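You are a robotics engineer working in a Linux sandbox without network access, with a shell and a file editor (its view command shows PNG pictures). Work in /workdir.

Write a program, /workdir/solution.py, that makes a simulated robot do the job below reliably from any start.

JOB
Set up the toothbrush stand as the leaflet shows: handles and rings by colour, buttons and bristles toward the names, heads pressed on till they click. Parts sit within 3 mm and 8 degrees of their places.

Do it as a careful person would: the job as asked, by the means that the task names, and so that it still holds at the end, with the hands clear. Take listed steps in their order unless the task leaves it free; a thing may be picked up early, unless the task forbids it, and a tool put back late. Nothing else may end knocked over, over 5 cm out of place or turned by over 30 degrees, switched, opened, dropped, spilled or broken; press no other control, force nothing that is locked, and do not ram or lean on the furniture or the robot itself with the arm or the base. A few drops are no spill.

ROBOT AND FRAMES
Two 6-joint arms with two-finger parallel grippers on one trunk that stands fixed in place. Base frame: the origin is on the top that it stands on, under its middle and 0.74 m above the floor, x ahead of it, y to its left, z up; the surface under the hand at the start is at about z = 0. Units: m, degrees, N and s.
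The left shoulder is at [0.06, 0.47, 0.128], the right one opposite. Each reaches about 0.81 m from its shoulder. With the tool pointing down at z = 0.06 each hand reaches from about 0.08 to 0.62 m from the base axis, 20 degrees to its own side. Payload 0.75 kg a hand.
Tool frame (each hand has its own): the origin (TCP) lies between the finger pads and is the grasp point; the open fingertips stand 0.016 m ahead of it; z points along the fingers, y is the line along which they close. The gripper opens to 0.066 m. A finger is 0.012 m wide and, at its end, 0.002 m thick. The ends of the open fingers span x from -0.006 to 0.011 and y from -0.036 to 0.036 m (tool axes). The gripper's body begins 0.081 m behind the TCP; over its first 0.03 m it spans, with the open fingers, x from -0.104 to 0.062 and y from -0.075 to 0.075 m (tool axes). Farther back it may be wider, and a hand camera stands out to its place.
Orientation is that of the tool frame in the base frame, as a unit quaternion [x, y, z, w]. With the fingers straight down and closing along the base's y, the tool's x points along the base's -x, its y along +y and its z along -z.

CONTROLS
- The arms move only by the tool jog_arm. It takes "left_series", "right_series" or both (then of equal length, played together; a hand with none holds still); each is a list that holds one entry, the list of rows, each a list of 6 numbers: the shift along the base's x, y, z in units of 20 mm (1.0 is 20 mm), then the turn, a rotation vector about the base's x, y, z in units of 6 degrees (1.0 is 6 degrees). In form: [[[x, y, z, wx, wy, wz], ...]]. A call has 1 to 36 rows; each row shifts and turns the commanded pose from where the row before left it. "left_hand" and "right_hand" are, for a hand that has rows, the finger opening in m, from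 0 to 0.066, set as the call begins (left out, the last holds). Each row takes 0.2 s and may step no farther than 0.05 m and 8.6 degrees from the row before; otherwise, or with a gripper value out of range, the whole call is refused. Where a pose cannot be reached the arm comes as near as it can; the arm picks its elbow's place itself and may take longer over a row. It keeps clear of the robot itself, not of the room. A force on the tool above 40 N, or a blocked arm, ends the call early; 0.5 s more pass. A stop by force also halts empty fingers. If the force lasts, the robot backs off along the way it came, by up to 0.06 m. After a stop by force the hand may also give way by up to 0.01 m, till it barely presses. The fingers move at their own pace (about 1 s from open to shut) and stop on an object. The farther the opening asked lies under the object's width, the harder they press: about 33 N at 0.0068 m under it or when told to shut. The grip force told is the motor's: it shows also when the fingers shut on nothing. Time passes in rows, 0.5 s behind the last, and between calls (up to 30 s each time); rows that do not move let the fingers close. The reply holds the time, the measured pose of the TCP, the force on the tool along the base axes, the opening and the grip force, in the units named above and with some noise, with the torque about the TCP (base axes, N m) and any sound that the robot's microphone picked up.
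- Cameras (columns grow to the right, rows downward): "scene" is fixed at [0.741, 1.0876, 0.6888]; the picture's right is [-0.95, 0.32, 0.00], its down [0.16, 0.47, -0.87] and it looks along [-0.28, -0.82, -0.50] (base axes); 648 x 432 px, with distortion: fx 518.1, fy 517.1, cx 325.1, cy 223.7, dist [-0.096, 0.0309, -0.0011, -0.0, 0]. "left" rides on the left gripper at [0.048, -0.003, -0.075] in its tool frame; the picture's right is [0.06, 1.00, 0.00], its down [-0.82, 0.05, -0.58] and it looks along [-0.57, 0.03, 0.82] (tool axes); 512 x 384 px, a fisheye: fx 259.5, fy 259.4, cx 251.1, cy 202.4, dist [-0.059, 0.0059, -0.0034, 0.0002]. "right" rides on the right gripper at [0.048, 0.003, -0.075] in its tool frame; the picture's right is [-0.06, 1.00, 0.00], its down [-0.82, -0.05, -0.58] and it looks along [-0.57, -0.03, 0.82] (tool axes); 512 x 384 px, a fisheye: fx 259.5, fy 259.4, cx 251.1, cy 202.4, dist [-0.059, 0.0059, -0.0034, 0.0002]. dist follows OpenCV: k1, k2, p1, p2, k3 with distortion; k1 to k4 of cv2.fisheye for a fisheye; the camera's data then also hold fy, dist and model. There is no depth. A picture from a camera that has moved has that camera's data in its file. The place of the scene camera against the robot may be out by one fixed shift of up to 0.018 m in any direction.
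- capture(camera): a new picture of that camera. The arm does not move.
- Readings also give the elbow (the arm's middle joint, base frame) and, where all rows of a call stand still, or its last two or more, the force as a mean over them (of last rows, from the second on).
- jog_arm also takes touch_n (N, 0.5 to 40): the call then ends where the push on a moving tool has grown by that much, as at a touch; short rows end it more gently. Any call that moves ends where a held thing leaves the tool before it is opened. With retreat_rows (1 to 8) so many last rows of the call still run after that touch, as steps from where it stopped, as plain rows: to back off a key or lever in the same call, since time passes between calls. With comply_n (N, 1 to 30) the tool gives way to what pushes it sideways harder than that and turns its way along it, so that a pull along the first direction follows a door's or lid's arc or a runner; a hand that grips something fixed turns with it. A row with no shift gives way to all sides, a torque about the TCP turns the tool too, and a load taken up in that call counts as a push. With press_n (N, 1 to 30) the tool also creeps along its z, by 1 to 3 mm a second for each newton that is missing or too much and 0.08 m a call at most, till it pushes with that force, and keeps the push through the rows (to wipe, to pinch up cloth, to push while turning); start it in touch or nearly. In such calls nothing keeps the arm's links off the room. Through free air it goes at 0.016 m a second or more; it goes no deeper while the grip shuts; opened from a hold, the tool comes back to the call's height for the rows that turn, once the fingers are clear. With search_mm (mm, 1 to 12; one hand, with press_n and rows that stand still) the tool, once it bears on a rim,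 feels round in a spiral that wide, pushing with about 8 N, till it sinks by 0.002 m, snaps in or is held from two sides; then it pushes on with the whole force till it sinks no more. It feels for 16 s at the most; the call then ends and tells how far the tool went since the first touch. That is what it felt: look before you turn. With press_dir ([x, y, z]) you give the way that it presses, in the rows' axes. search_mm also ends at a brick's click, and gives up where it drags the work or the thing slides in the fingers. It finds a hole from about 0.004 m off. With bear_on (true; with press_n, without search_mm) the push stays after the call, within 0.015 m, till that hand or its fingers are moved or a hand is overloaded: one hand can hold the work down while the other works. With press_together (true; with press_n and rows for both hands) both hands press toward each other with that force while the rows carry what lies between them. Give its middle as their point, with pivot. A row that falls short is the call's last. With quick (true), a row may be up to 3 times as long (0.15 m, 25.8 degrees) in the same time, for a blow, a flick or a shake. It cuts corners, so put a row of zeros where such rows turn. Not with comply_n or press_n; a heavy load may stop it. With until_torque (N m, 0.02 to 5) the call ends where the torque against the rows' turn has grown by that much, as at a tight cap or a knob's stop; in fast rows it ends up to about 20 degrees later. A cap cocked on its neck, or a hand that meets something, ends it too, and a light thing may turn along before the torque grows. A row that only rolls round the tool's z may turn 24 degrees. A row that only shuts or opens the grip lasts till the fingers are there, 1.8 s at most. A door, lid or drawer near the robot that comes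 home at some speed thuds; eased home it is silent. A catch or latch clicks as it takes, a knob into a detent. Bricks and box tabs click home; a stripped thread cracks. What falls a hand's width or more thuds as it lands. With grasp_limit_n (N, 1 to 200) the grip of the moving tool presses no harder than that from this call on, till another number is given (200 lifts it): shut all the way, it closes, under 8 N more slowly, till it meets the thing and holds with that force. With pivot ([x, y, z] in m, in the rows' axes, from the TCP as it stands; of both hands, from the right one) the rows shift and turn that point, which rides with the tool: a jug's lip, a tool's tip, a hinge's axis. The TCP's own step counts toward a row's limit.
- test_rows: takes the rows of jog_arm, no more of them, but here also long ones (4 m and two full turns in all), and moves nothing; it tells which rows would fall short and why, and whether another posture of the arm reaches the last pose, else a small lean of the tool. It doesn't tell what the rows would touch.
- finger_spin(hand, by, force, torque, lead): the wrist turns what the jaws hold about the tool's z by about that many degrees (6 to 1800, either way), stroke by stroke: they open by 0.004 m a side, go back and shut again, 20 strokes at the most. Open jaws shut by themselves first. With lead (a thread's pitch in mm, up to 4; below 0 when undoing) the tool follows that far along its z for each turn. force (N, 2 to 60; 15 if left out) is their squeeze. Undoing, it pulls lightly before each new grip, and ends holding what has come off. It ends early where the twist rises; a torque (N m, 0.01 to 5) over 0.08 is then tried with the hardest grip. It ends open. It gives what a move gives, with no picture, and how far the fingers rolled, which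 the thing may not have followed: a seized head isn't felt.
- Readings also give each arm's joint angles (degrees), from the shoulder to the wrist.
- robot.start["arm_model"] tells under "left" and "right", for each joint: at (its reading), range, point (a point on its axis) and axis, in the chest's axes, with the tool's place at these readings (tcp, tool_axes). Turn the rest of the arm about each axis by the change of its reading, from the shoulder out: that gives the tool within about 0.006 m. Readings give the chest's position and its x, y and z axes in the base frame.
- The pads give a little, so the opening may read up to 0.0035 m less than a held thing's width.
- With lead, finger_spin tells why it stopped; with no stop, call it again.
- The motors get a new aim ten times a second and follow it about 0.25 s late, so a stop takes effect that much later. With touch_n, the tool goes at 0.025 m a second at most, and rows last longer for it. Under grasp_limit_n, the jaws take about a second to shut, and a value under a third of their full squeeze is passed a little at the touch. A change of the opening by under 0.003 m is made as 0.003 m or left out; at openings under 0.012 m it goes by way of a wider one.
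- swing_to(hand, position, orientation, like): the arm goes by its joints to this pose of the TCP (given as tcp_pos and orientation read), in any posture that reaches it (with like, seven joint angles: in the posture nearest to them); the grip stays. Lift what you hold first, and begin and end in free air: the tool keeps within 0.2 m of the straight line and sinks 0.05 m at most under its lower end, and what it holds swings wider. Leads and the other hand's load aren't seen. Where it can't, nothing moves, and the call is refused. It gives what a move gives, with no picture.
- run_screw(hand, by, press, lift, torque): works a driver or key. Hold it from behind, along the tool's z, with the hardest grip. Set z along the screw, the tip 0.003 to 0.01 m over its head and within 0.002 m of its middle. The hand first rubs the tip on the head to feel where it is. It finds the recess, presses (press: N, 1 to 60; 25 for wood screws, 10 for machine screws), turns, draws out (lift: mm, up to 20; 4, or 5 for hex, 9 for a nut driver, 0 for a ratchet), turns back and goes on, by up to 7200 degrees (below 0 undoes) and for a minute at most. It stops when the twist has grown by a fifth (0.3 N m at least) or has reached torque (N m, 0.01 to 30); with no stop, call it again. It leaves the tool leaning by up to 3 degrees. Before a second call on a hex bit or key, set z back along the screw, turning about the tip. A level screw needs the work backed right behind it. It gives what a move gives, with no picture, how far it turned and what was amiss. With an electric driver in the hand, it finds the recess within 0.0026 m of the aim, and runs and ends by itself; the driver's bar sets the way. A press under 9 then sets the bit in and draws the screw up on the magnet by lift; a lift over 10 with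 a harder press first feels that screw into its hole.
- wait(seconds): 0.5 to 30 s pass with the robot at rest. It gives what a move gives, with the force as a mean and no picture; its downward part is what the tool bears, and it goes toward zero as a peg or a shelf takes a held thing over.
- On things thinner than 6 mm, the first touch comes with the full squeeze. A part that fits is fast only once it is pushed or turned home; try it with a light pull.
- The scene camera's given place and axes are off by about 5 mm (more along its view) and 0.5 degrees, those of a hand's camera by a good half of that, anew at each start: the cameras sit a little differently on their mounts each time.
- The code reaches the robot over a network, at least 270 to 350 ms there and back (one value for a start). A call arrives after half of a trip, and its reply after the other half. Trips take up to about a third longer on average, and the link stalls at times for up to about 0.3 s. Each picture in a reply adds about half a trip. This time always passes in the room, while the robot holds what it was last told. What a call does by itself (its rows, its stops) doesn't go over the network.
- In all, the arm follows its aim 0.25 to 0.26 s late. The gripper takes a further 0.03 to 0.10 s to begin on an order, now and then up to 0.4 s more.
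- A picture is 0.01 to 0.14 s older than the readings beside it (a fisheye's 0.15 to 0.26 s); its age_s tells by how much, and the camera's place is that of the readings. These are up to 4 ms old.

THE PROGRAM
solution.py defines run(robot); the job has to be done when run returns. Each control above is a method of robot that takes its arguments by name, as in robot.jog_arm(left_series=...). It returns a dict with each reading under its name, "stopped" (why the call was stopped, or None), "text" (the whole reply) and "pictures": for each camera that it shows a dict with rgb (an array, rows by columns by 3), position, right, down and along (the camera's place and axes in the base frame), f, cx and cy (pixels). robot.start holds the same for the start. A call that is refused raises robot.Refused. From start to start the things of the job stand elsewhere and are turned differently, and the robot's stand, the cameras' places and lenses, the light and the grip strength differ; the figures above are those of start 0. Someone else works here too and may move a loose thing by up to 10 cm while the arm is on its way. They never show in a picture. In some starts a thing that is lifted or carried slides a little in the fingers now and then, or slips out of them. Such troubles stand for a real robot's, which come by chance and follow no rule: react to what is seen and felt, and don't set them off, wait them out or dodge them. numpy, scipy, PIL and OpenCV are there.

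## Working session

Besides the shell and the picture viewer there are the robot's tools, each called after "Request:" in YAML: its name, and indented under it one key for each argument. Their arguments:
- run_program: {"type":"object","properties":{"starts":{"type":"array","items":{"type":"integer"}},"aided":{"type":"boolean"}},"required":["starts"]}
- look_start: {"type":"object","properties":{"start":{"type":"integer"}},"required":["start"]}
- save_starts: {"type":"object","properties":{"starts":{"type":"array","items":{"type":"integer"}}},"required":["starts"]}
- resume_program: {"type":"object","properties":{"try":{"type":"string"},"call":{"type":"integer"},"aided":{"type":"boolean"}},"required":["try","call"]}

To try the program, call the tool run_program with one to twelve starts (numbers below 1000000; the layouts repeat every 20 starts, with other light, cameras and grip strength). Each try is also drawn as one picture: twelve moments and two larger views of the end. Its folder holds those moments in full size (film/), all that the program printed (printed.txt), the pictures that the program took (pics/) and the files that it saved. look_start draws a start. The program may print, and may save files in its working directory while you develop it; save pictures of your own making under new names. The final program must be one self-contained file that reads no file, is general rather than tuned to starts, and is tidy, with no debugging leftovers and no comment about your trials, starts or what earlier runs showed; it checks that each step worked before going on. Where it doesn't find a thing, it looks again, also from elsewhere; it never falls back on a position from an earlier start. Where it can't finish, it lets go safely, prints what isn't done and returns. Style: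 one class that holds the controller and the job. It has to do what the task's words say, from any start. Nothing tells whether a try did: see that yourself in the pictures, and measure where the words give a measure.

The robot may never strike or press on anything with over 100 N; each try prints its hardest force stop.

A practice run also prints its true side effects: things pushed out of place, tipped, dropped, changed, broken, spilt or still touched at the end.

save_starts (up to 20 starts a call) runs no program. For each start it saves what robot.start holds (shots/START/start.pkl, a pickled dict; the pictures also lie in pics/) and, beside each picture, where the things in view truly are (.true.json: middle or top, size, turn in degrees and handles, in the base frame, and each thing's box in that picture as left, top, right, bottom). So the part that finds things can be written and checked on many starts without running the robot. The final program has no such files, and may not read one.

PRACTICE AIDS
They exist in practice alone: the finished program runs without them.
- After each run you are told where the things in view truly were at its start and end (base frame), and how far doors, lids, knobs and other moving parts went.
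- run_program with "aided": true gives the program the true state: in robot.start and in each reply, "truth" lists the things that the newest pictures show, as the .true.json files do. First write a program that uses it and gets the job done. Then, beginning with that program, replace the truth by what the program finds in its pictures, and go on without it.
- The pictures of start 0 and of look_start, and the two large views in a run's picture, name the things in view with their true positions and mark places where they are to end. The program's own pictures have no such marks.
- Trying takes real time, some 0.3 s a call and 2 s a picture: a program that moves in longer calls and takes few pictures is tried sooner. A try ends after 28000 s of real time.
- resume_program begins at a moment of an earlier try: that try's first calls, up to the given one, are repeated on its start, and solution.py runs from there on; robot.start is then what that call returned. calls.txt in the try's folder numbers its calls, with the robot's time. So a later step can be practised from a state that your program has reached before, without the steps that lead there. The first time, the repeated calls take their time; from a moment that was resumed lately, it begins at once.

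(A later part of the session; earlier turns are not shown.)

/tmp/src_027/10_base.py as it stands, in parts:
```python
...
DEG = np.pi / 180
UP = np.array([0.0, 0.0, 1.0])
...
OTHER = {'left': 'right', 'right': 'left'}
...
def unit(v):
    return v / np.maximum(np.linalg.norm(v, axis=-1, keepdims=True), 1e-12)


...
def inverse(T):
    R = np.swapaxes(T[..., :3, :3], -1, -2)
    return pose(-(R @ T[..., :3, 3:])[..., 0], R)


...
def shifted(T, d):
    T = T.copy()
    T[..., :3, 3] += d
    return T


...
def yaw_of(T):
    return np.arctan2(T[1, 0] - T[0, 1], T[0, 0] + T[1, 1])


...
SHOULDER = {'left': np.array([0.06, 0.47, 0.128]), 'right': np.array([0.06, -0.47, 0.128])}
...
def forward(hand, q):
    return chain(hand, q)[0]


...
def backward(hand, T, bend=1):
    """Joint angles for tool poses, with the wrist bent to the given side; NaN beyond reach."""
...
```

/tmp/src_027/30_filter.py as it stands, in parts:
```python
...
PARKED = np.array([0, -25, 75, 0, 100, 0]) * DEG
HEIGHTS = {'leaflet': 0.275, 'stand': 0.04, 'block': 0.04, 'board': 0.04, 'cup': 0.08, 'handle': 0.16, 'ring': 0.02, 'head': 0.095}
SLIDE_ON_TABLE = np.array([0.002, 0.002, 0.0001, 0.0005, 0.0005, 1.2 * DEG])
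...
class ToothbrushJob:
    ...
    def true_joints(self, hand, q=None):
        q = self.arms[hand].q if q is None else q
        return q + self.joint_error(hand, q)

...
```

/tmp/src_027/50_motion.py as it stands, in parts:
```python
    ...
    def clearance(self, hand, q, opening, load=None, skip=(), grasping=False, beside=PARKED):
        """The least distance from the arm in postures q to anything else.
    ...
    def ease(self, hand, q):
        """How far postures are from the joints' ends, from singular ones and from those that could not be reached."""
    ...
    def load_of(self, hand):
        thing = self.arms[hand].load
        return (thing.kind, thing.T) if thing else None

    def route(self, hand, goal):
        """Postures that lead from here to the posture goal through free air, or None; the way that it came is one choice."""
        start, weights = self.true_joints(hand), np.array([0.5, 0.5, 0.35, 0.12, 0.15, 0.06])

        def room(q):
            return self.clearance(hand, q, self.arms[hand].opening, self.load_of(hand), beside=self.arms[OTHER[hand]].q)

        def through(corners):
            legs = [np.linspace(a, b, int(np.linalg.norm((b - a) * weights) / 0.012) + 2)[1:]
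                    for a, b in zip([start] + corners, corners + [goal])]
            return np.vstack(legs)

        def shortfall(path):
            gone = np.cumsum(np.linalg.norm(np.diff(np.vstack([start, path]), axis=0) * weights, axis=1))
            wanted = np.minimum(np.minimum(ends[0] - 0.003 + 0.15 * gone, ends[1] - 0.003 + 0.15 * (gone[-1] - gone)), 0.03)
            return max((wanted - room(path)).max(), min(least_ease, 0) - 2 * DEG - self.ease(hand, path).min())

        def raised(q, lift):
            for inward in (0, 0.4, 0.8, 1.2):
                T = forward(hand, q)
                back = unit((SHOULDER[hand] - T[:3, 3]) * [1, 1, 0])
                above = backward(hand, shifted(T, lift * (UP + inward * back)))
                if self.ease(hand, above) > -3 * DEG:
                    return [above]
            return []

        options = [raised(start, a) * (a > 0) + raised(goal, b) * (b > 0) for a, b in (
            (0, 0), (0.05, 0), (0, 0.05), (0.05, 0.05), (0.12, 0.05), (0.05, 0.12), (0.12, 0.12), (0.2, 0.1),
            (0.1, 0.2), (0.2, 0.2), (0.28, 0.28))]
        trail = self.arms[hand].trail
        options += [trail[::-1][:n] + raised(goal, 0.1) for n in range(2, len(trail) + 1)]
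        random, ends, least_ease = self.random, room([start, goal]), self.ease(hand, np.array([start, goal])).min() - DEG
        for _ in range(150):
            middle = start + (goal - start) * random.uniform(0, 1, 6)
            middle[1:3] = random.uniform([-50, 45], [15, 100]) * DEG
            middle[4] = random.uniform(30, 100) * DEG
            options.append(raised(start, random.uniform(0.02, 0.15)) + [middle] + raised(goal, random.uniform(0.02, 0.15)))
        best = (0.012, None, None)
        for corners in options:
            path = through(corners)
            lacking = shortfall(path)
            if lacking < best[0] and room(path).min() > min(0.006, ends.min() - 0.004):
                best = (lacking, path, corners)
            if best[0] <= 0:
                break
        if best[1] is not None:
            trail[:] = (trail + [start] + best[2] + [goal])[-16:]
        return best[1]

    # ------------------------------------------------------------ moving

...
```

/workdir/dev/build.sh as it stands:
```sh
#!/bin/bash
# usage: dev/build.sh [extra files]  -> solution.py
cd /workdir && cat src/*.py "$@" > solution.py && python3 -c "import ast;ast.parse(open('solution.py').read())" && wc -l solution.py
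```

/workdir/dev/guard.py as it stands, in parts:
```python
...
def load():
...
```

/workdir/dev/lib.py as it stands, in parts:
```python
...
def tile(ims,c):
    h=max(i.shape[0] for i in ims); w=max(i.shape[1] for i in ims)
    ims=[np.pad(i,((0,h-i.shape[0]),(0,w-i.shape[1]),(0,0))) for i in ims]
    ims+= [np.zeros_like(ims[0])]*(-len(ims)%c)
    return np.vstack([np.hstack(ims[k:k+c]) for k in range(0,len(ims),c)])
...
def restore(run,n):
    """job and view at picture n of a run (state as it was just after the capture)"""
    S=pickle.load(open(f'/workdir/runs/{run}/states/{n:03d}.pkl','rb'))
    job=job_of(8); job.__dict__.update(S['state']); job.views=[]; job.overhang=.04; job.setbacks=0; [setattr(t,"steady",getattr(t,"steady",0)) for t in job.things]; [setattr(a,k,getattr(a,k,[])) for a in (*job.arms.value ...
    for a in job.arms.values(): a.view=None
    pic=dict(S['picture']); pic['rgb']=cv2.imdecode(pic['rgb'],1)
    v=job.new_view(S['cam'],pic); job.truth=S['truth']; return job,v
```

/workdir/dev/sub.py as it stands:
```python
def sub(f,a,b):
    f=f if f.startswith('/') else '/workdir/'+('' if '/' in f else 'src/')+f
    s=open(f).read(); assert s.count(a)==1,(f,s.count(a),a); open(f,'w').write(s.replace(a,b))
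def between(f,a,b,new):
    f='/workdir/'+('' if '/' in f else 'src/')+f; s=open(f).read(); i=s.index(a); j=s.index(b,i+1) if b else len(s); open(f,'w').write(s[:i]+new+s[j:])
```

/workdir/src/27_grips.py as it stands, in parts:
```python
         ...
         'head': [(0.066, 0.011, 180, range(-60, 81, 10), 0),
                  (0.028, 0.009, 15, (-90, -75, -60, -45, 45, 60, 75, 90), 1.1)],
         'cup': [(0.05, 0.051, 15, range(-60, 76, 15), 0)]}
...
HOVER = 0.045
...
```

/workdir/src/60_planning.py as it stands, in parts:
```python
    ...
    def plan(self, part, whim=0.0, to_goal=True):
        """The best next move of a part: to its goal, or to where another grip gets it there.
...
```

```bash
cd /workdir && for r in 028_start133 028_start149; do python3 - $r <<'EOF'
import pickle,sys
log=pickle.load(open('/workdir/runs/%s/log.pkl'%sys.argv[1],'rb'))
for i,(n,k,r,_) in enumerate(log):
    for h in('left','right'):
        if k.get(h+'_hand')==0:
            nx=[(x[2].get(h+'_gripper_width'),x[2].get(h+'_finger_force')) for x in log[i-1:i+4] if h+'_gripper_width' in x[2]]
            print(i+1,h[0],k['grasp_limit_n'],'dt %.1f'%(r['clock']-log[i-1][2].get('clock',0)),nx)
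EOF
done
```

```text
58 l 200 dt 2.4 [(0.03, 0.0), (0.01, 30.2), (0.01, 29.9), (0.01, 29.9)]
72 l 2 dt 2.0 [(0.01, 29.8), (0.0108, 4.2), (0.0296, 0.2), (0.0296, 0.0)]
89 l 200 dt 2.5 [(0.0296, 0.1), (0.01, 30.0), (0.01, 30.2), (0.01, 29.8)]
102 l 2 dt 2.1 [(0.01, 30.3), (0.0108, 4.2), (0.0296, 0.0), (0.0296, 0.0)]
116 l 200 dt 2.4 [(0.0296, 0.1), (0.01, 29.8), (0.01, 29.8), (0.01, 30.0)]
131 l 2 dt 2.0 [(0.01, 30.3), (0.0108, 3.8), (0.0296, 0.0), (0.0296, 0.1)]
144 l 200 dt 2.4 [(0.0296, 0.1), (0.0108, 30.3), (0.0108, 29.9), (0.0108, 30.2)]
159 l 2 dt 2.0 [(0.0108, 30.0), (0.008, 13.7), (0.0304, 0.0), (0.0304, 0.1)]
175 r 200 dt 2.4 [(0.03, 0.0), (0.0112, 29.4), (0.0112, 30.0), (0.0112, 30.0)]
186 r 2 dt 2.0 [(0.0112, 30.1), (0.012, 4.2), (0.03, 0.2), (0.03, 0.1)]
200 r 200 dt 2.5 [(0.03, 0.1), (0.012, 30.3), (0.032, 0.0), (0.032, 0.0), (0.032, 0.1)]
217 r 200 dt 2.5 [(0.0292, 0.0), (0.0084, 30.2), (0.0084, 29.8), (0.0084, 29.9)]
235 r 2 dt 2.0 [(0.008, 30.2), (0.0088, 3.6), (0.0296, 0.1), (0.0296, 0.1)]
62 l 200 dt 2.5 [(0.03, 0.0), (0.0099, 24.5), (0.0099, 25.3), (0.0099, 25.5)]
78 l 2 dt 2.0 [(0.0099, 25.0), (0.0108, 3.1), (0.0298, 0.2), (0.0298, 0.1)]
93 l 200 dt 2.4 [(0.0298, 0.0), (0.01, 24.8), (0.01, 25.1), (0.01, 24.6)]
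107 l 2 dt 2.0 [(0.0099, 25.8), (0.0108, 2.9), (0.0298, 0.0), (0.0298, 0.0)]
124 l 200 dt 2.5 [(0.0298, 0.1), (0.01, 25.5), (0.01, 25.4), (0.01, 25.2)]
137 l 2 dt 2.1 [(0.0099, 25.3), (0.0108, 2.5), (0.0208, 0.0), (0.0208, 0.0)]
150 l 200 dt 2.5 [(0.0298, 0.0), (0.0112, 24.9), (0.0112, 24.6), (0.0112, 25.2)]
167 l 2 dt 2.1 [(0.0112, 24.8), (0.012, 3.3), (0.03, 0.0), (0.03, 0.0)]
183 r 200 dt 2.4 [(0.03, 0.1), (0.0114, 24.6), (0.0114, 24.9), (0.0114, 25.3)]
200 r 2 dt 2.0 [(0.0113, 24.9), (0.0121, 3.2), (0.0301, 0.0), (0.0301, 0.1)]
217 r 200 dt 2.5 [(0.0301, 0.0), (0.0113, 24.9), (0.0113, 24.7), (0.0113, 25.0)]
238 r 2 dt 2.1 [(0.0113, 24.8), (0.012, 2.7), (0.03, 0.0), (0.03, 0.1)]
```

```bash
cd /workdir && sed -i "s/(0.028, 0.009, 15, (-90/(0.028, 0.0105, 15, (-90/" src/27_grips.py && grep -n -B6 -A8 "SETBACK" runs/027_start127/trace.txt | cut -c1-210; echo; grep -n -B3 -A10 "SETBACK" runs/027_start126/trace.txt | cut -c1-210; sed -n 250,259p runs/027_start129/trace.txt | cut -c1-200
```

```text
430-   #159 r stan:F(0.23,0.99,1.00,62,5)e[2,0,0]y0 boar:F cup:F head3:F(0.93,0.45)e[3,0,-1]y-0 head3:-2~2.0
431-   #160 r boar:F cup:F head3:F(0.90,0.45)e[3,0,-1]y-0 head3:-1~2.0
432-   shut 0.0098 30.8
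433-   #161 r stan:F(0.26,1.00,1.00,69,4)e[2,0,0]y0 boar:F cup:F head3*:F(0.79,0.45)e[2,-1,-1]y-0q0.69/0.00 head3*:+0~2.0
434-   plan head3* right relay [0.28 0.07] pitch 14 w None worth 0.70
435-558 [1368s] set_down head3* 
436:SETBACK 560 the right arm did not arrive
437-560 [1376s] recover
438-560 [1376s] bring head3*
439-   plan head3* right relay [0.26 0.03] pitch 14 w None worth 0.70
440-560 [1378s] set_down head3* 
441-   #162 r boar:T bloc:T head1:F head3*:F(0.43,0.25)e[2,0,-1]y-0q0.78/0.00
442-   #163 l stan:F(0.45,0.99,0.96,159,2)e[2,0,0]y0 boar:T thand:F bhand:F phand:F pring:F head1:F head0:F head3*:F(0.56,0.99,0.90,65,2)e[3,0,0]y-1q0.87/0.00
443-   #164 r head3*:H()e[2,0,0]y-1t2/1
444-572 [1406s] let_go head3*  
--
485-625 [1537s] study cup
486-   in_place cup False [310.7  -9.    0.2   0. ] 0 e[4,-1,0]
487-   plan cup right final pitch 15 w 0.051 worth 1.50
488-625 [1539s] pick cup 
489-   #180 r boar:F cup:F(1.00,0.95,0.94,168,4)e[4,-1,0]
490-   #181 r boar:F cup:G(1.00,0.00)e[-8,53,0]
491:SETBACK 632 something is not where it was
492-632 [1553s] recover
493-632 [1553s] bring cup
494-   find cup True 1 score 0.89 [ 0.22  -0.432  0.   ] e[1,0,-1]
495-632 [1553s] study cup
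496-   #182 r boar:F cup:T(1.00,0.82,0.41,43,-1)e[1,0,-1]
497-   #183 r boar:F cup:F(0.91,0.98,0.67,130,12)e[4,0,0]
498-   #184 r boar:F cup:F(0.87,0.86,0.73,144,16)e[4,0,0]
499-   in_place cup False [366.5  -9.5   1.2  -0. ] 0 e[4,0,0]

33-   find head3 True 7 score 0.77 [0.048 0.24  0.012] e[6,-2,0]y-37
34-25 [90s] calibrate left
35-   #10 l stan:G(0.84,0.39,0.14,52,-1)e[-43,-15,0]y-2 bring:F
36:SETBACK 28 something is not where it was
37-28 [109s] recover
38-28 [109s] calibrate left
39-   find stan True 1 score 0.91 [ 0.269 -0.041  0.   ] e[2,-3,0]y-0
40-   #11 l stan:F(0.90,1.00,1.00,388,0)e[6,1,0]y-0
41-   #12 l stan:F(0.96,1.00,1.00,388,6)e[6,1,0]y0 boar:F tring:F pring:F
42-   #13 l stan:F(0.94,1.00,1.00,363,2)e[6,2,0]y0 boar:F tring:F pring:F
43-   #14 l stan:F(0.97,0.99,1.00,375,5)e[6,1,0]y0 pring:F
44-37 [129s] calibrate right
45-   #15 r stan:F(0.79,1.00,1.00,296,3)e[6,1,0]y0 boar:T
46-   #16 r stan:F(0.86,1.00,1.00,366,13)e[5,2,0]y0 tring:F
   plan bring left relay [ 0.34 -0.16] pitch 30 w 0.018 worth 0.54
321 [789s] pick bring 
   #99 l boar:F cup:F bring:F(1.00,1.00,0.89,62,6)e[2,-2,0]
   #100 l cup:F bring:F(1.00,1.00,0.81,73,5)e[2,-2,0] head0:T
   #101 l cup:F bring:F(1.00,1.00,0.83,84,4)e[2,-2,0]
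   shut 0.0162 32.7
   #102 l cup:F bring*:F(0.53,1.00,0.83,62,0)e[4,-2,0]q0.82/0.00
   plan bring* left relay [ 0.32 -0.14] pitch 30 w None worth 0.42
336 [829s] set_down bring* 
SETBACK 336 no free way for the left arm
```

```bash
cd /workdir && cat dev/calls.py; python3 - <<'EOF'
import pickle,numpy as np
log=pickle.load(open('/workdir/runs/027_start127/log.pkl','rb'))
for i in range(555,565):
    n,k,r,_=log[i]
    if n!='jog_arm': print(i+1,n); continue
    h='left' if 'left_series' in k else 'right'; rows=np.array(k[h+'_series'][0])
    print(i+1,h,len(rows),(rows.sum(0)*[20,20,20,6,6,6]).round(),'t',r['clock'],r[h+'_tcp_pos'],r[h+'_joint angles'],r['stopped'])
print(log[559][2]['text'][-600:])
EOF
```

```text
import pickle,sys,numpy as np
L=pickle.load(open(f'/workdir/runs/{sys.argv[1]}/log.pkl','rb'))
for i in range(int(sys.argv[2])-1,int(sys.argv[3])):
    n,kw,r,_=L[i]
    if n!='jog_arm': print(i+1,n,kw.get('camera','')); continue
    h='left' if 'left_series' in kw else 'right'; rows=np.array(kw[h+'_series'][0])
    extra=[l[:230] for l in r['text'].split('\n') if not l.startswith(('clock','left_','right_','chest','left joints allow','right joints allow','stops so far', 'hardest press'))]
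    print(i+1,h[0],len(rows),r[h+'_tcp_pos'],np.array(r[h+'_joint angles'])[[0,1,3,4,5,6]].round().astype(int),r[h+'_ft_force'],r[h+'_gripper_width'],*extra)
556 right 6 [0. 0. 0. 0. 0. 0.] t 1666.5 [0.231, -0.2898, 0.0908] [40.3, -6.7, 0.0, 126.2, 8.2, 71.7, -143.7] None
557 right 15 [ 1.  0. 48.  0. -1. -1.] t 1670.5 [0.2299, -0.2907, 0.1322] [40.3, -10.4, 0.0, 121.4, 7.9, 80.5, -142.5] None
558 capture
559 right 36 [  52.  344.   -7.   -4.  -37. -176.] t 1681.2 [0.2848, 0.0546, 0.1231] [70.8, 55.4, 0.0, 21.3, -11.7, 104.0, 66.5] None
560 right 6 [-10.  13.  -6.   3.  -2. -10.] t 1683.3 [0.2757, 0.0666, 0.1169] [72.4, 60.2, 0.0, 13.0, -13.0, 106.5, 78.0] None
561 right 28 [-14. -42.  13.   5.  28. 187.] t 1691.5 [0.2602, 0.0279, 0.12] [63.3, 46.4, 0.0, 39.5, 13.2, 100.5, -113.3] None
562 capture
563 left 30 [ -70. -326. -336.  -44.   17. -128.] t 1699.8 [0.2457, 0.1514, 0.1152] [32.6, 12.2, 0.0, 116.9, 60.0, 76.9, -132.2] None
564 capture
565 left 29 [ 72. 322. 336.  40. -15. 129.] t 1707.7 [0.3197, 0.4689, 0.4452] [-0.3, -24.3, 0.0, 74.4, 0.7, 100.3, -3.2] None
: [-0.1, -25.1, 0.0, 75.0, -0.5, 100.0, -2.6]
left_elbow: [-0.0129, 0.4701, 0.4251]
right_tcp_pos: [0.2757, 0.0666, 0.1169]
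right_orientation: [0.082, 0.991, -0.025, 0.106]
right_ft_force: [-0.1, -3.2, 1.4]
right_mean force: [-0.86, -3.45, 1.5]
right_ft_torque: [-0.08, 0.09, 0.09]
right_gripper_width: 0.0098
right_finger_force: 30.7
right_joint angles: [72.4, 60.2, 0.0, 13.0, -13.0, 106.5, 78.0]
right_elbow: [0.148, -0.1938, 0.2252]
right joints allow a turn about the tool's z of: [10.0, 0.0]
chest position: [0.0, -0.0001, 0.1281]
chest axes: [[1.0, 0.0, 0.0], [0.0, 1.0, 0.0], [0.0, 0.0, 1.0]]
```

```bash
cd /workdir && cat > /tmp/r.py <<'EOF'
exec(open('/workdir/dev/lib.py').read())
job,v=restore('027_start129',102); job.ceiling=0
part=job.arms['left'].load; job.arms['right'].q=PARKED.copy()
q0=job.arms['left'].q.copy(); print('start',(job.true_joints('left')/DEG).round(), job.clearance('left',job.true_joints('left'),.016,job.load_of('left')))
part.fits=3
for k in range(5):
    job.arms['left'].q=q0
    p=job.plan(part,0.1*k); T=shifted(p.target,HOVER*UP)@inverse(part.T); g=backward('left',T)
    t=time.time(); r=job.route('left',g); t=time.time()-t
    r1=job.route('left',PARKED)
    job.arms['left'].q=PARKED.copy(); r2=job.route('left',g)
    print(p.target[:2,3],(g/DEG).round(),job.clearance('left',g,.016,job.load_of('left')),r is not None,'%.1fs'%t,r1 is not None,r2 is not None)
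EOF
OMP_NUM_THREADS=1 python3 /tmp/r.py
```

```text
start [-90.  -0. 130.  39.  39. -81.] [0.0128]
[ 0.31 -0.13] [-61.  52.  43. -22.  64.  50.] [0.0142] False 4.0s False True
[ 0.34 -0.14] [-67.  52.  44.   6.  55. -12.] [0.0138] False 4.6s False True
[ 0.34 -0.14] [-66.  51.  45.   4.  55.  -8.] [0.0113] True 5.5s False True
[ 0.34 -0.12] [-67.  47.  53.  10.  52. -21.] [0.0145] True 4.7s False True
[ 0.32 -0.16] [-64.  59.  30. -13.  64.  28.] [0.0194] True 5.1s False True
```

```bash
cd /workdir && cat > /tmp/r.py <<'EOF'
exec(open('/workdir/dev/lib.py').read())
job,v=restore('027_start129',102); job.ceiling=0
part=job.arms['left'].load; job.arms['right'].q=PARKED.copy()
q0=job.true_joints('left'); T=forward('left',q0); print(T.round(2)); print('trail',[(t/DEG).round() for t in job.arms['left'].trail[-4:]])
for lift in (0,.02,.05,.1,.15,.2,.3):
    q=backward('left',shifted(T,lift*UP)); print(lift,(q/DEG).round(),job.clearance('left',q,.016,job.load_of('left')),job.clearance('left',q,.016,job.load_of('left'),skip=[job.leaflet]),job.ease('left',q)/DEG)
P=np.linspace(q0,PARKED,12); print(job.clearance('left',P,.016,job.load_of('left')), job.ease('left',P)/DEG)
print(job.leaflet.T[:3,3],yaw_of(job.leaflet.T)/DEG)
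EOF
OMP_NUM_THREADS=1 python3 /tmp/r.py
```

```text
[[-0.69  0.61  0.39  0.14]
 [ 0.53  0.79 -0.29  0.12]
 [-0.49  0.01 -0.87  0.06]
 [ 0.    0.    0.    1.  ]]
trail [array([-91., -12., 116.,  28.,  60., -63.]), array([-91.,  -6., 126.,  34.,  46., -73.]), array([-91.,  -5., 126.,  35.,  47., -74.]), array([-91.,  -0., 130.,  40.,  38., -82.])]
0 [-90.  -0. 130.  39.  39. -81.] [0.0128] [0.0428] 26.009093978625568
0.02 [-90.  -3. 128.  36.  42. -77.] [0.0128] [0.0628] 29.394211215704544
0.05 [-90.  -6. 125.  32.  47. -72.] [0.0128] [0.0928] 34.61963815372227
0.1 [-90. -10. 119.  28.  56. -65.] [0.0226] [0.0729] 36.33146504465236
0.15 [-90. -12. 111.  26.  65. -60.] [0.0261] [0.0611] 36.32006757833618
0.2 [-90. -13. 102.  24.  74. -56.] [0.0357] [0.0576] 36.30867957943376
0.3 [-90. -10.  79.  23.  92. -48.] [0.0754] [0.0754] 26.10168485759424
[0.0128 0.008  0.0143 0.0511 0.067  0.0585 0.0536 0.0527 0.056  0.0638 0.0758 0.083 ] [26.0091 31.5809 37.1527 39.791  39.2458 37.8034 35.4537 32.2011 28.0641 23.0757 17.2822 10.7432]
[ 0.1719 -0.1484  0.    ] 90.80720083861311
```

```bash
cd /workdir && cat >> /tmp/r.py <<'EOF'
print(job.arms['left'].opening, job.route('left',PARKED) is not None)
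P=np.linspace(q0,PARKED,60)[:14]; print(job.clearance('left',P,.016,job.load_of('left')))
P=backward('left',shifted(np.tile(T,(30,1,1)),np.linspace(0,.15,30)[:,None]*UP)); print(job.clearance('left',P,.016,job.load_of('left')))
print(job.clearance('left',np.linspace(q0,P[-1],20),.016,job.load_of('left')))
EOF
OMP_NUM_THREADS=1 python3 /tmp/r.py | tail -6
```

```text
[ 0.1719 -0.1484  0.    ] 90.80720083861311
0.0162 False
[0.0128 0.0115 0.01   0.0089 0.0082 0.008  0.0081 0.0087 0.0096 0.011  0.0127 0.0149 0.0174 0.0274]
[0.0128 0.0128 0.0128 0.0128 0.0128 0.0128 0.0128 0.0128 0.0128 0.0128 0.0128 0.0128 0.0128 0.0128 0.0128 0.015  0.018  0.0203 0.0212 0.0222 0.0232 0.0242 0.0261 0.0261
 0.0261 0.0261 0.0261 0.0261 0.0261 0.0261]
[0.0128 0.0111 0.0096 0.0081 0.0071 0.0061 0.0054 0.0048 0.0045 0.0077 0.0124 0.0165 0.0169 0.0176 0.0185 0.0196 0.0209 0.0224 0.0241 0.0261]
```

```bash
cd /workdir && python3 - <<'EOF'
exec(open('/workdir/dev/sub.py').read())
between('50_motion.py','''    def route(self, hand, goal):''','''    # ------------------------------------------------------------ moving''','''    def route(self, hand, goal):
        """Postures that lead from here to the posture goal through free air, or None; the way that it came is one choice."""
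        arm, random, start = self.arms[hand], self.random, self.true_joints(hand)
        least_ease = min(self.ease(hand, np.array([start, goal])).min() - DEG, 0) - 2 * DEG

        def room(q):
            return self.clearance(hand, q, arm.opening, self.load_of(hand), beside=self.arms[OTHER[hand]].q)

        def through(corners):
            return np.vstack([corners[0]] + [np.linspace(a, b, int(np.linalg.norm((b - a) * SWEEP) / 0.012) + 2)[1:]
                                             for a, b in zip(corners, corners[1:])])

        def shortfall(corners):
            """How much room a way lacks; the farther from its ends, the more it needs."""
            path = through(corners)
            gone, left = np.r_[0, np.linalg.norm(np.diff(path, axis=0) * SWEEP, axis=1).cumsum()], room(path)
            if left.min() <= min(0.006, left[0] - 0.004, left[-1] - 0.004):
                return 1
            wanted = np.minimum(np.minimum(left[0] + 0.15 * gone, left[-1] + 0.15 * (gone[-1] - gone)) - 0.003, 0.03)
            return max((wanted - left).max(), least_ease - self.ease(hand, path[1:]).min())

        def raised(q, lift, drift=0):
            T = forward(hand, q)
            back = unit((SHOULDER[hand] - T[:3, 3]) * [1, 1, 0])
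            for inward in (0, 0.4, 0.8, 1.2) if lift else ():
                above = backward(hand, shifted(T, lift * (UP + drift + inward * back)))
                if self.ease(hand, above) > -3 * DEG:
                    return [above]
            return []

        def ways_out(q):
            steps = [raised(q, random.uniform(0.03, 0.18), random.normal(0, 0.4, 3) * [1, 1, 0]) for _ in range(30)]
            return sorted(steps, key=lambda step: shortfall([q] + step) - 0.3 * min(room(step)[0], 0.04) if step else 1)[:5]

        def options():
            for a, b in LIFTS:
                yield raised(start, a) + raised(goal, b)
            for n in range(2, len(arm.trail) + 1):
                yield arm.trail[::-1][:n] + raised(goal, 0.1)
            outs, ins = ways_out(start), ways_out(goal)
            for k in range(150):
                middle = start + (goal - start) * random.uniform(0, 1, 6)
                middle[[1, 2, 4]] = random.uniform([-50, 45, 30], [15, 100, 100]) * DEG
                yield outs[k % 5] + [middle] + ins[k // 5 % 5]

        least, best = 0.012, None
        for corners in options():
            lacking = shortfall([start] + corners + [goal])
            if lacking < least:
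                least, best = lacking, [start] + corners + [goal]
            if least <= 0:
                break
        if best is None:
            return None
        arm.trail = (arm.trail + best)[-16:]
        return through(best)[1:]

''')
sub('30_filter.py',"HEIGHTS = {",'''# How far the hand sweeps for a turn of each joint, and how high it may be lifted at the two ends of a way.
SWEEP = np.array([0.5, 0.5, 0.35, 0.12, 0.15, 0.06])
LIFTS = ((0, 0), (0.05, 0), (0, 0.05), (0.05, 0.05), (0.12, 0.05), (0.05, 0.12), (0.12, 0.12), (0.2, 0.1), (0.1, 0.2),
         (0.2, 0.2), (0.28, 0.28))
HEIGHTS = {''')
EOF
cat dev/sub.py; grep -n "moving$" src/50_motion.py
cat > /tmp/r.py <<'EOF'
exec(open('/workdir/dev/lib.py').read())
job,v=restore('027_start129',102); job.ceiling=0
part=job.arms['left'].load; job.arms['right'].q=PARKED.copy()
q0=job.arms['left'].q.copy(); part.fits=3; tr0=list(job.arms['left'].trail)
for k in range(6):
    job.arms['left'].q=q0; job.arms['left'].trail=list(tr0)
    p=job.plan(part,0.1*k); T=shifted(p.target,HOVER*UP)@inverse(part.T); g=backward('left',T)
    t=time.time(); r=job.route('left',g); t=time.time()-t; job.arms['left'].trail=list(tr0)
    r1=job.route('left',PARKED)
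    print(p.target[:2,3],r is not None and (len(r),job.clearance('left',r,.016,job.load_of('left')).min()),'%.1fs'%t,r1 is not None and len(r1))
EOF
OMP_NUM_THREADS=1 python3 /tmp/r.py
```

```text
def sub(f,a,b):
    f=f if f.startswith('/') else '/workdir/'+('' if '/' in f else 'src/')+f
    s=open(f).read(); assert s.count(a)==1,(f,s.count(a),a); open(f,'w').write(s.replace(a,b))
def between(f,a,b,new):
    f='/workdir/'+('' if '/' in f else 'src/')+f; s=open(f).read(); i=s.index(a); j=s.index(b,i+1) if b else len(s); open(f,'w').write(s[:i]+new+s[j:])
119:    # ------------------------------------------------------------ moving
[ 0.31 -0.13] (95, np.float64(0.013931466846380459)) 2.1s 98
[ 0.34 -0.11] (102, np.float64(0.013477377925622803)) 4.5s 103
[ 0.34 -0.11] (92, np.float64(0.01349956800275751)) 2.1s 119
[ 0.34 -0.14] (99, np.float64(0.012307085591480839)) 1.3s 99
[ 0.33 -0.13] (104, np.float64(0.013773473696566011)) 3.1s 113
[ 0.34 -0.12] (96, np.float64(0.016117258141763503)) 4.3s 109
```

```bash
cd /workdir && dev/build.sh dev/aid.py dev/trace.py
```

```text
2673 solution.py
```

Request:
run_program:
  starts: [151,153,154,155,156,157]
  aided: true

```text
start 151: the program ran to its end; ended at 2215 s after 735 calls; force stops 0; side effects: none; picture: runs/029_start151/film.png
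truly, at the start (base frame, m): toothbrush stand middle [0.171, -0.017, 0.015], turned -96.0 degrees; teal brush handle middle [0.174, 0.231, 0.08], turned -122.0 degrees; teal marker ring middle [0.12, -0.278, 0.016], turned -90.0 degrees; blue brush handle middle [0.06, 0.268, 0.08], turned -99.0 degrees; blue marker ring middle [0.27, -0.091, 0.004], turned -166.0 degrees; pink brush handle middle [0.231, 0.212, 0.08], turned -114.0 degrees; pink marker ring middle [0.174, -0.223, 0.004], turned -54.0 degrees; yellow brush handle middle [0.117, 0.25, 0.08], turned -92.0 degrees; yellow marker ring middle [0.299, -0.204, 0.004], turned 170.0 degrees; green rinse cup middle [0.242, -0.455, 0.038], turned 162.0 degrees; fresh brush head middle [0.058, -0.333, 0.052], turned -90.0 degrees; fresh brush head middle [0.118, -0.333, 0.052], turned -90.0 degrees; fresh brush head middle [0.178, -0.333, 0.052], turned -90.0 degrees; fresh brush head middle [0.238, -0.333, 0.052], turned -90.0 degrees; peg board middle [0.15, -0.305, 0.014], turned -90.0 degrees; leaflet middle [0.451, -0.096, 0.133], turned -93.0 degrees
truly, at the end (base frame, m): toothbrush stand middle [0.171, -0.016, 0.015], turned -96.0 degrees; teal brush handle middle [0.184, 0.107, 0.084], turned -92.0 degrees; teal marker ring middle [0.184, 0.107, 0.132], turned 34.0 degrees; blue brush handle middle [0.179, 0.053, 0.084], turned -95.0 degrees; blue marker ring middle [0.179, 0.054, 0.132], turned 139.0 degrees; pink brush handle middle [0.173, -0.002, 0.084], turned -97.0 degrees; pink marker ring middle [0.173, -0.002, 0.132], turned -10.0 degrees; yellow brush handle middle [0.167, -0.056, 0.084], turned -99.0 degrees; yellow marker ring middle [0.166, -0.056, 0.132], turned -2.0 degrees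; green rinse cup middle [0.159, -0.128, 0.048], turned -74.0 degrees; fresh brush head middle [0.177, 0.053, 0.178], turned -92.0 degrees; fresh brush head middle [0.164, -0.055, 0.178], turned -98.0 degrees; fresh brush head middle [0.17, -0.002, 0.178], turned -89.0 degrees; fresh brush head middle [0.182, 0.107, 0.178], turned -94.0 degrees
735 211 2084s []

start 153: the program ran to its end; ended at 2308 s after 812 calls; force stops 0; side effects: none; picture: runs/029_start153/film.png
truly, at the start (base frame, m): toothbrush stand middle [0.45, -0.105, 0.015], turned 101.0 degrees; teal brush handle middle [0.399, -0.346, 0.08], turned 59.0 degrees; teal marker ring middle [0.484, 0.166, 0.016], turned -27.0 degrees; blue brush handle middle [0.513, -0.382, 0.08], turned 82.0 degrees; blue marker ring middle [0.326, 0.136, 0.004], turned 161.0 degrees; pink brush handle middle [0.342, -0.328, 0.08], turned 67.0 degrees; pink marker ring middle [0.541, 0.112, 0.004], turned -30.0 degrees; yellow brush handle middle [0.456, -0.364, 0.08], turned 89.0 degrees; yellow marker ring middle [0.458, 0.213, 0.016], turned -20.0 degrees; green rinse cup middle [0.411, 0.358, 0.038], turned -34.0 degrees; fresh brush head middle [0.56, 0.249, 0.052], turned 92.0 degrees; fresh brush head middle [0.5, 0.246, 0.052], turned 92.0 degrees; fresh brush head middle [0.44, 0.244, 0.052], turned 92.0 degrees; fresh brush head middle [0.38, 0.241, 0.052], turned 92.0 degrees; leaflet middle [0.187, -0.032, 0.133], turned 91.0 degrees; peg board middle [0.469, 0.217, 0.014], turned 92.0 degrees
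truly, at the end (base frame, m): toothbrush stand middle [0.45, -0.105, 0.015], turned 101.0 degrees; teal brush handle middle [0.472, -0.227, 0.084], turned 98.0 degrees; teal marker ring middle [0.472, -0.227, 0.132], turned -58.0 degrees; blue brush handle middle [0.463, -0.174, 0.084], turned 100.0 degrees; blue marker ring middle [0.463, -0.174, 0.132], turned -115.0 degrees; pink brush handle middle [0.453, -0.12, 0.084], turned 101.0 degrees; pink marker ring middle [0.453, -0.12, 0.132], turned -99.0 degrees; yellow brush handle middle [0.442, -0.065, 0.084], turned 102.0 degrees; yellow marker ring middle [0.442, -0.064, 0.132], turned -175.0 degrees; green rinse cup middle [0.429, 0.005, 0.048], turned 155.0 degrees; fresh brush head middle [0.474, -0.227, 0.178], turned 99.0 degrees; fresh brush head middle [0.465, -0.173, 0.178], turned 102.0 degrees; fresh brush head middle [0.455, -0.12, 0.178], turned 101.0 degrees; fresh brush head middle [0.444, -0.064, 0.178], turned 101.0 degrees
812 234 2152s []

start 154: the program ran to its end; ended at 2078 s after 749 calls; force stops 0; side effects: none; picture: runs/029_start154/film.png
truly, at the start (base frame, m): toothbrush stand middle [0.387, -0.092, 0.015], turned 66.0 degrees; teal brush handle middle [0.468, -0.352, 0.08], turned 84.0 degrees; teal marker ring middle [0.501, 0.136, 0.016], turned 69.0 degrees; blue brush handle middle [0.586, -0.336, 0.08], turned 107.0 degrees; blue marker ring middle [0.397, 0.118, 0.016], turned -134.0 degrees; pink brush handle middle [0.408, -0.359, 0.08], turned 92.0 degrees; pink marker ring middle [0.62, 0.047, 0.004], turned 5.0 degrees; yellow brush handle middle [0.527, -0.344, 0.08], turned 114.0 degrees; yellow marker ring middle [0.453,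 0.135, 0.016], turned -165.0 degrees; green rinse cup middle [0.394, 0.329, 0.038], turned -74.0 degrees; fresh brush head middle [0.532, 0.216, 0.052], turned 100.0 degrees; fresh brush head middle [0.473, 0.206, 0.052], turned 100.0 degrees; fresh brush head middle [0.414, 0.196, 0.052], turned 100.0 degrees; fresh brush head middle [0.355, 0.186, 0.052], turned 100.0 degrees; leaflet middle [0.165, 0.008, 0.133], turned 88.0 degrees; peg board middle [0.446, 0.173, 0.014], turned 100.0 degrees
truly, at the end (base frame, m): toothbrush stand middle [0.387, -0.092, 0.015], turned 66.0 degrees; teal brush handle middle [0.335, -0.206, 0.084], turned 67.0 degrees; teal marker ring middle [0.336, -0.206, 0.132], turned 118.0 degrees; blue brush handle middle [0.358, -0.157, 0.084], turned 66.0 degrees; blue marker ring middle [0.358, -0.156, 0.132], turned 130.0 degrees; pink brush handle middle [0.381, -0.107, 0.084], turned 66.0 degrees; pink marker ring middle [0.381, -0.107, 0.132], turned 9.0 degrees; yellow brush handle middle [0.403, -0.056, 0.084], turned 66.0 degrees; yellow marker ring middle [0.404, -0.056, 0.132], turned 41.0 degrees; green rinse cup middle [0.433, 0.009, 0.048], turned -115.0 degrees; fresh brush head middle [0.338, -0.207, 0.178], turned 66.0 degrees; fresh brush head middle [0.36, -0.158, 0.178], turned 66.0 degrees; fresh brush head middle [0.383, -0.108, 0.178], turned 66.0 degrees; fresh brush head middle [0.405, -0.056, 0.178], turned 67.0 degrees
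749 222 1937s []

start 155: the program ran to its end; ended at 2243 s after 736 calls; force stops 0; side effects: none; picture: runs/029_start155/film.png
truly, at the start (base frame, m): toothbrush stand middle [0.142, -0.046, 0.015], turned -90.0 degrees; teal brush handle middle [0.174, 0.259, 0.08], turned -85.0 degrees; teal marker ring middle [0.152, -0.281, 0.016], turned 85.0 degrees; blue brush handle middle [0.06, 0.22, 0.08], turned -62.0 degrees; blue marker ring middle [0.26, -0.219, 0.008], turned 9.0 degrees; pink brush handle middle [0.23, 0.279, 0.08], turned -77.0 degrees; pink marker ring middle [-0.001, -0.353, 0.004], turned 92.0 degrees; yellow brush handle middle [0.117, 0.239, 0.08], turned -55.0 degrees; yellow marker ring middle [0.224, -0.263, 0.016], turned 114.0 degrees; green rinse cup middle [0.255, -0.443, 0.038], turned -13.0 degrees; fresh brush head middle [0.068, -0.328, 0.052], turned -85.0 degrees; fresh brush head middle [0.128, -0.323, 0.052], turned -85.0 degrees; fresh brush head middle [0.187, -0.318, 0.052], turned -85.0 degrees; fresh brush head middle [0.247, -0.313, 0.052], turned -85.0 degrees; peg board middle [0.157, -0.293, 0.014], turned -85.0 degrees; leaflet middle [0.467, -0.127, 0.133], turned -107.0 degrees
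truly, at the end (base frame, m): toothbrush stand middle [0.209, -0.048, 0.015], turned -92.0 degrees; teal brush handle middle [0.214, 0.077, 0.084], turned -91.0 degrees; teal marker ring middle [0.214, 0.077, 0.132], turned -144.0 degrees; blue brush handle middle [0.211, 0.021, 0.084], turned -93.0 degrees; blue marker ring middle [0.212, 0.021, 0.132], turned -131.0 degrees; pink brush handle middle [0.209, -0.033, 0.084], turned -90.0 degrees; pink marker ring middle [0.209, -0.033, 0.132], turned -35.0 degrees; yellow brush handle middle [0.207, -0.089, 0.084], turned -92.0 degrees; yellow marker ring middle [0.207, -0.088, 0.132], turned -175.0 degrees; green rinse cup middle [0.205, -0.16, 0.048], turned -16.0 degrees; fresh brush head middle [0.209, 0.021, 0.178], turned -92.0 degrees; fresh brush head middle [0.211, 0.077, 0.178], turned -90.0 degrees; fresh brush head middle [0.207, -0.033, 0.178], turned -91.0 degrees; fresh brush head middle [0.204, -0.089, 0.178], turned -92.0 degrees
736 206 2134s ['something is not where it was', 'no way to handle the blue ring']

start 156: the program ran to its end; ended at 1942 s after 660 calls; force stops 0; side effects: none; picture: runs/029_start156/film.png
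truly, at the start (base frame, m): toothbrush stand middle [0.167, -0.054, 0.015], turned -88.0 degrees; teal brush handle middle [0.206, 0.257, 0.08], turned -73.0 degrees; teal marker ring middle [-0.012, -0.109, 0.004], turned -159.0 degrees; blue brush handle middle [0.104, 0.195, 0.08], turned -50.0 degrees; blue marker ring middle [0.239, -0.206, 0.004], turned 179.0 degrees; pink brush handle middle [0.258, 0.288, 0.08], turned -65.0 degrees; pink marker ring middle [-0.004, -0.18, 0.004], turned -171.0 degrees; yellow brush handle middle [0.155, 0.226, 0.08], turned -43.0 degrees; yellow marker ring middle [0.18, -0.278, 0.016], turned -90.0 degrees; green rinse cup middle [0.378, -0.287, 0.038], turned 115.0 degrees; fresh brush head middle [0.058, -0.333, 0.052], turned -90.0 degrees; fresh brush head middle [0.118, -0.333, 0.052], turned -90.0 degrees; fresh brush head middle [0.178, -0.333, 0.052], turned -90.0 degrees; fresh brush head middle [0.238, -0.333, 0.052], turned -90.0 degrees; leaflet middle [0.464, -0.008, 0.133], turned -104.0 degrees; handle block middle [0.181, 0.241, 0.012], turned -59.0 degrees
truly, at the end (base frame, m): toothbrush stand middle [0.167, -0.054, 0.015], turned -88.0 degrees; teal brush handle middle [0.164, 0.072, 0.084], turned -87.0 degrees; teal marker ring middle [0.164, 0.071, 0.132], turned -167.0 degrees; blue brush handle middle [0.165, 0.017, 0.084], turned -88.0 degrees; blue marker ring middle [0.166, 0.016, 0.132], turned 37.0 degrees; pink brush handle middle [0.166, -0.039, 0.084], turned -90.0 degrees; pink marker ring middle [0.166, -0.039, 0.132], turned -157.0 degrees; yellow brush handle middle [0.168, -0.093, 0.084], turned -90.0 degrees; yellow marker ring middle [0.168, -0.093, 0.132], turned -2.0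 degrees; green rinse cup middle [0.17, -0.166, 0.048], turned 46.0 degrees; fresh brush head middle [0.166, -0.093, 0.178], turned -89.0 degrees; fresh brush head middle [0.164, -0.039, 0.178], turned -89.0 degrees; fresh brush head middle [0.162, 0.072, 0.179], turned -91.0 degrees; fresh brush head middle [0.163, 0.017, 0.178], turned -91.0 degrees
660 190 1883s []

start 157: the program ran to its end; ended at 2109 s after 728 calls; force stops 0; side effects: none; picture: runs/029_start157/film.png
truly, at the start (base frame, m): toothbrush stand middle [0.384, -0.036, 0.015], turned 88.0 degrees; teal brush handle middle [0.423, -0.306, 0.08], turned 89.0 degrees; teal marker ring middle [0.487, 0.095, 0.004], turned 141.0 degrees; blue brush handle middle [0.54, -0.278, 0.08], turned 112.0 degrees; blue marker ring middle [0.298, 0.168, 0.004], turned 169.0 degrees; pink brush handle middle [0.364, -0.32, 0.08], turned 97.0 degrees; pink marker ring middle [0.49, 0.154, 0.004], turned -121.0 degrees; yellow brush handle middle [0.481, -0.292, 0.08], turned 119.0 degrees; yellow marker ring middle [0.34, 0.262, 0.016], turned -18.0 degrees; green rinse cup middle [0.315, 0.458, 0.038], turned 43.0 degrees; fresh brush head middle [0.501, 0.3, 0.052], turned 87.0 degrees; fresh brush head middle [0.441, 0.304, 0.052], turned 87.0 degrees; fresh brush head middle [0.381, 0.308, 0.052], turned 87.0 degrees; fresh brush head middle [0.321, 0.311, 0.052], turned 87.0 degrees; peg board middle [0.407, 0.278, 0.014], turned 87.0 degrees; leaflet middle [0.186, -0.125, 0.133], turned 88.0 degrees
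truly, at the end (base frame, m): toothbrush stand middle [0.384, -0.036, 0.015], turned 88.0 degrees; teal brush handle middle [0.38, -0.162, 0.084], turned 88.0 degrees; teal marker ring middle [0.38, -0.162, 0.132], turned 60.0 degrees; blue brush handle middle [0.383, -0.106, 0.084], turned 88.0 degrees; blue marker ring middle [0.383, -0.106, 0.132], turned -79.0 degrees; pink brush handle middle [0.384, -0.052, 0.084], turned 89.0 degrees; pink marker ring middle [0.384, -0.052, 0.132], turned -104.0 degrees; yellow brush handle middle [0.386, 0.003, 0.084], turned 82.0 degrees; yellow marker ring middle [0.387, 0.003, 0.132], turned -180.0 degrees; green rinse cup middle [0.388, 0.075, 0.048], turned 173.0 degrees; fresh brush head middle [0.382, -0.162, 0.178], turned 87.0 degrees; fresh brush head middle [0.385, -0.106, 0.178], turned 89.0 degrees; fresh brush head middle [0.388, 0.003, 0.178], turned 88.0 degrees; fresh brush head middle [0.386, -0.052, 0.178], turned 87.0 degrees
728 206 2047s []
```

```bash
cd /workdir && ls runs | tail -7 && for s in 151 157; do echo == $s; grep -n "in_place\|plan \|snap" runs/029_start$s/trace.txt | grep -v "ring\|False\|plan.*\*" | cut -c1-120; done
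```

```text
028_start149
029_start151
029_start153
029_start154
029_start155
029_start156
029_start157
== 151
59:   plan thand left relay [0.28 0.35] pitch 0 w 0.028 worth 1.12
75:   plan thand left final pitch 15 w 0.028 worth 1.50
98:   in_place thand True [ 0.4 -0.3  0.4  1.3] 3 e[-7,1,0]y-2
103:   plan bhand left final pitch 15 w 0.028 worth 1.50
126:   in_place bhand True [ 0.3 -0.4  0.7 -0.1] 3 e[-8,0,0]y-2
131:   plan phand left final pitch 15 w 0.028 worth 1.50
156:   in_place phand True [ 0.5  0.1  0.2 -0.3] 3 e[-9,1,1]y6
161:   plan yhand left final pitch 0 w 0.028 worth 1.34
185:   in_place yhand True [ 0.3 -0.2  0.  -1.4] 3 e[-9,1,0]y1
311:   plan head0 right relay [ 0.27 -0.02] pitch 10 w 0.011 worth 1.11
329:   plan head0 left final pitch 20 w 0.011 worth 1.44
354:   TEXT 466 ['heard: snap']
361:   in_place head0 True [ 0.1 -0.6  0.1  2.2] 3 e[-6,2,0]y-0
368:   plan head1 right final pitch 50 w 0.011 worth 0.93
386:   plan head1 right final pitch -50 w 0.011 worth 0.60
413:   TEXT 555 ['heard: snap']
420:   in_place head1 True [ 0.1 -1.9  1.   2.7] 3 e[-7,2,-2]y-2
425:   plan head2 right final pitch 10 w 0.011 worth 1.49
449:   TEXT 601 ['heard: snap']
456:   in_place head2 True [ 0.3 -1.7  1.1  0.1] 3 e[-9,2,-1]y-1
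461:   plan head3 right final pitch 20 w 0.011 worth 1.45
487:   TEXT 645 ['heard: snap']
494:   in_place head3 True [ 0.1 -1.2  0.4 -1. ] 3 e[-8,2,-1]y1
499:   plan cup right final pitch 15 w 0.051 worth 1.50
529:   in_place cup True [0.1 0.6 0.1 0. ] 0 e[-9,2,1]
533:   in_place thand True [ 0.7 -0.3  0.4  3.1] 3 e[-6,1,0]y-1
536:   in_place bhand True [ 1.  -0.4  0.2  1.4] 3 e[-8,2,0]y-0
542:   in_place yhand True [ 0.4 -0.3  0.3 -2.8] 3 e[-8,2,0]y-0
546:   plan phand right final pitch 60 w 0.028 worth 0.63
561:   in_place phand True [ 0.4  0.3  0.2 -0.5] 3 e[-8,2,1]y0
== 157
53:   plan yhand right final pitch 75 w 0.028 worth 1.07
77:   in_place yhand True [ 0.4  0.2  0.2 -1.1] 3 e[0,3,0]y5
82:   plan phand right final pitch 15 w 0.028 worth 1.50
104:   in_place phand True [ 0.5 -0.   0.   0.1] 3 e[2,3,0]y1
112:   plan bhand right final pitch 15 w 0.028 worth 1.50
135:   in_place bhand True [ 0.3 -0.1  0.1 -0.1] 3 e[2,3,0]y1
140:   plan thand right final pitch 15 w 0.028 worth 1.50
168:   in_place thand True [ 0.3 -0.1  0.2 -0.3] 3 e[2,4,0]y0
312:   plan head0 left final pitch 40 w 0.011 worth 1.34
341:   TEXT 444 ['heard: snap']
348:   in_place head0 True [ 0.1 -1.3  0.5  0. ] 3 e[0,2,0]y1
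354:   plan head1 left final pitch 60 w 0.011 worth 1.10
381:   TEXT 489 ['heard: snap']
388:   in_place head1 True [ 0.1 -1.7  0.1 -1.4] 3 e[1,3,-1]y0
395:   plan head2 left relay [ 0.32 -0.09] pitch 20 w 0.011 worth 0.77
413:   plan head2 right final pitch 20 w 0.011 worth 1.45
440:   TEXT 576 ['heard: snap']
447:   in_place head2 True [ 0.1 -1.2  0.6 -0.1] 3 e[2,3,-1]y-0
452:   plan head3 left relay [ 0.31 -0.02] pitch 0 w 0.011 worth 0.42
470:   plan head3 right final pitch 20 w 0.011 worth 1.26
496:   TEXT 651 ['heard: snap']
503:   in_place head3 True [ 1.6 -6.2  2.8 -0.5] 3 e[5,5,-5]y1t3/1
508:   plan cup left final pitch 15 w 0.051 worth 1.50
553:   in_place cup True [ 0.5  0.8  0.2 -0. ] 0 e[0,2,1]
557:   in_place thand True [ 0.6 -0.1  0.1 -0.3] 3 e[2,2,1]y0
560:   in_place bhand True [ 0.7 -0.3  0.4  0.3] 3 e[1,3,0]y1
563:   in_place phand True [ 0.3 -0.1  0.1  0.3] 3 e[1,3,1]y-0
566:   in_place yhand True [ 0.9 -0.3  0.1 -3.5] 3 e[1,3,0]y3
```

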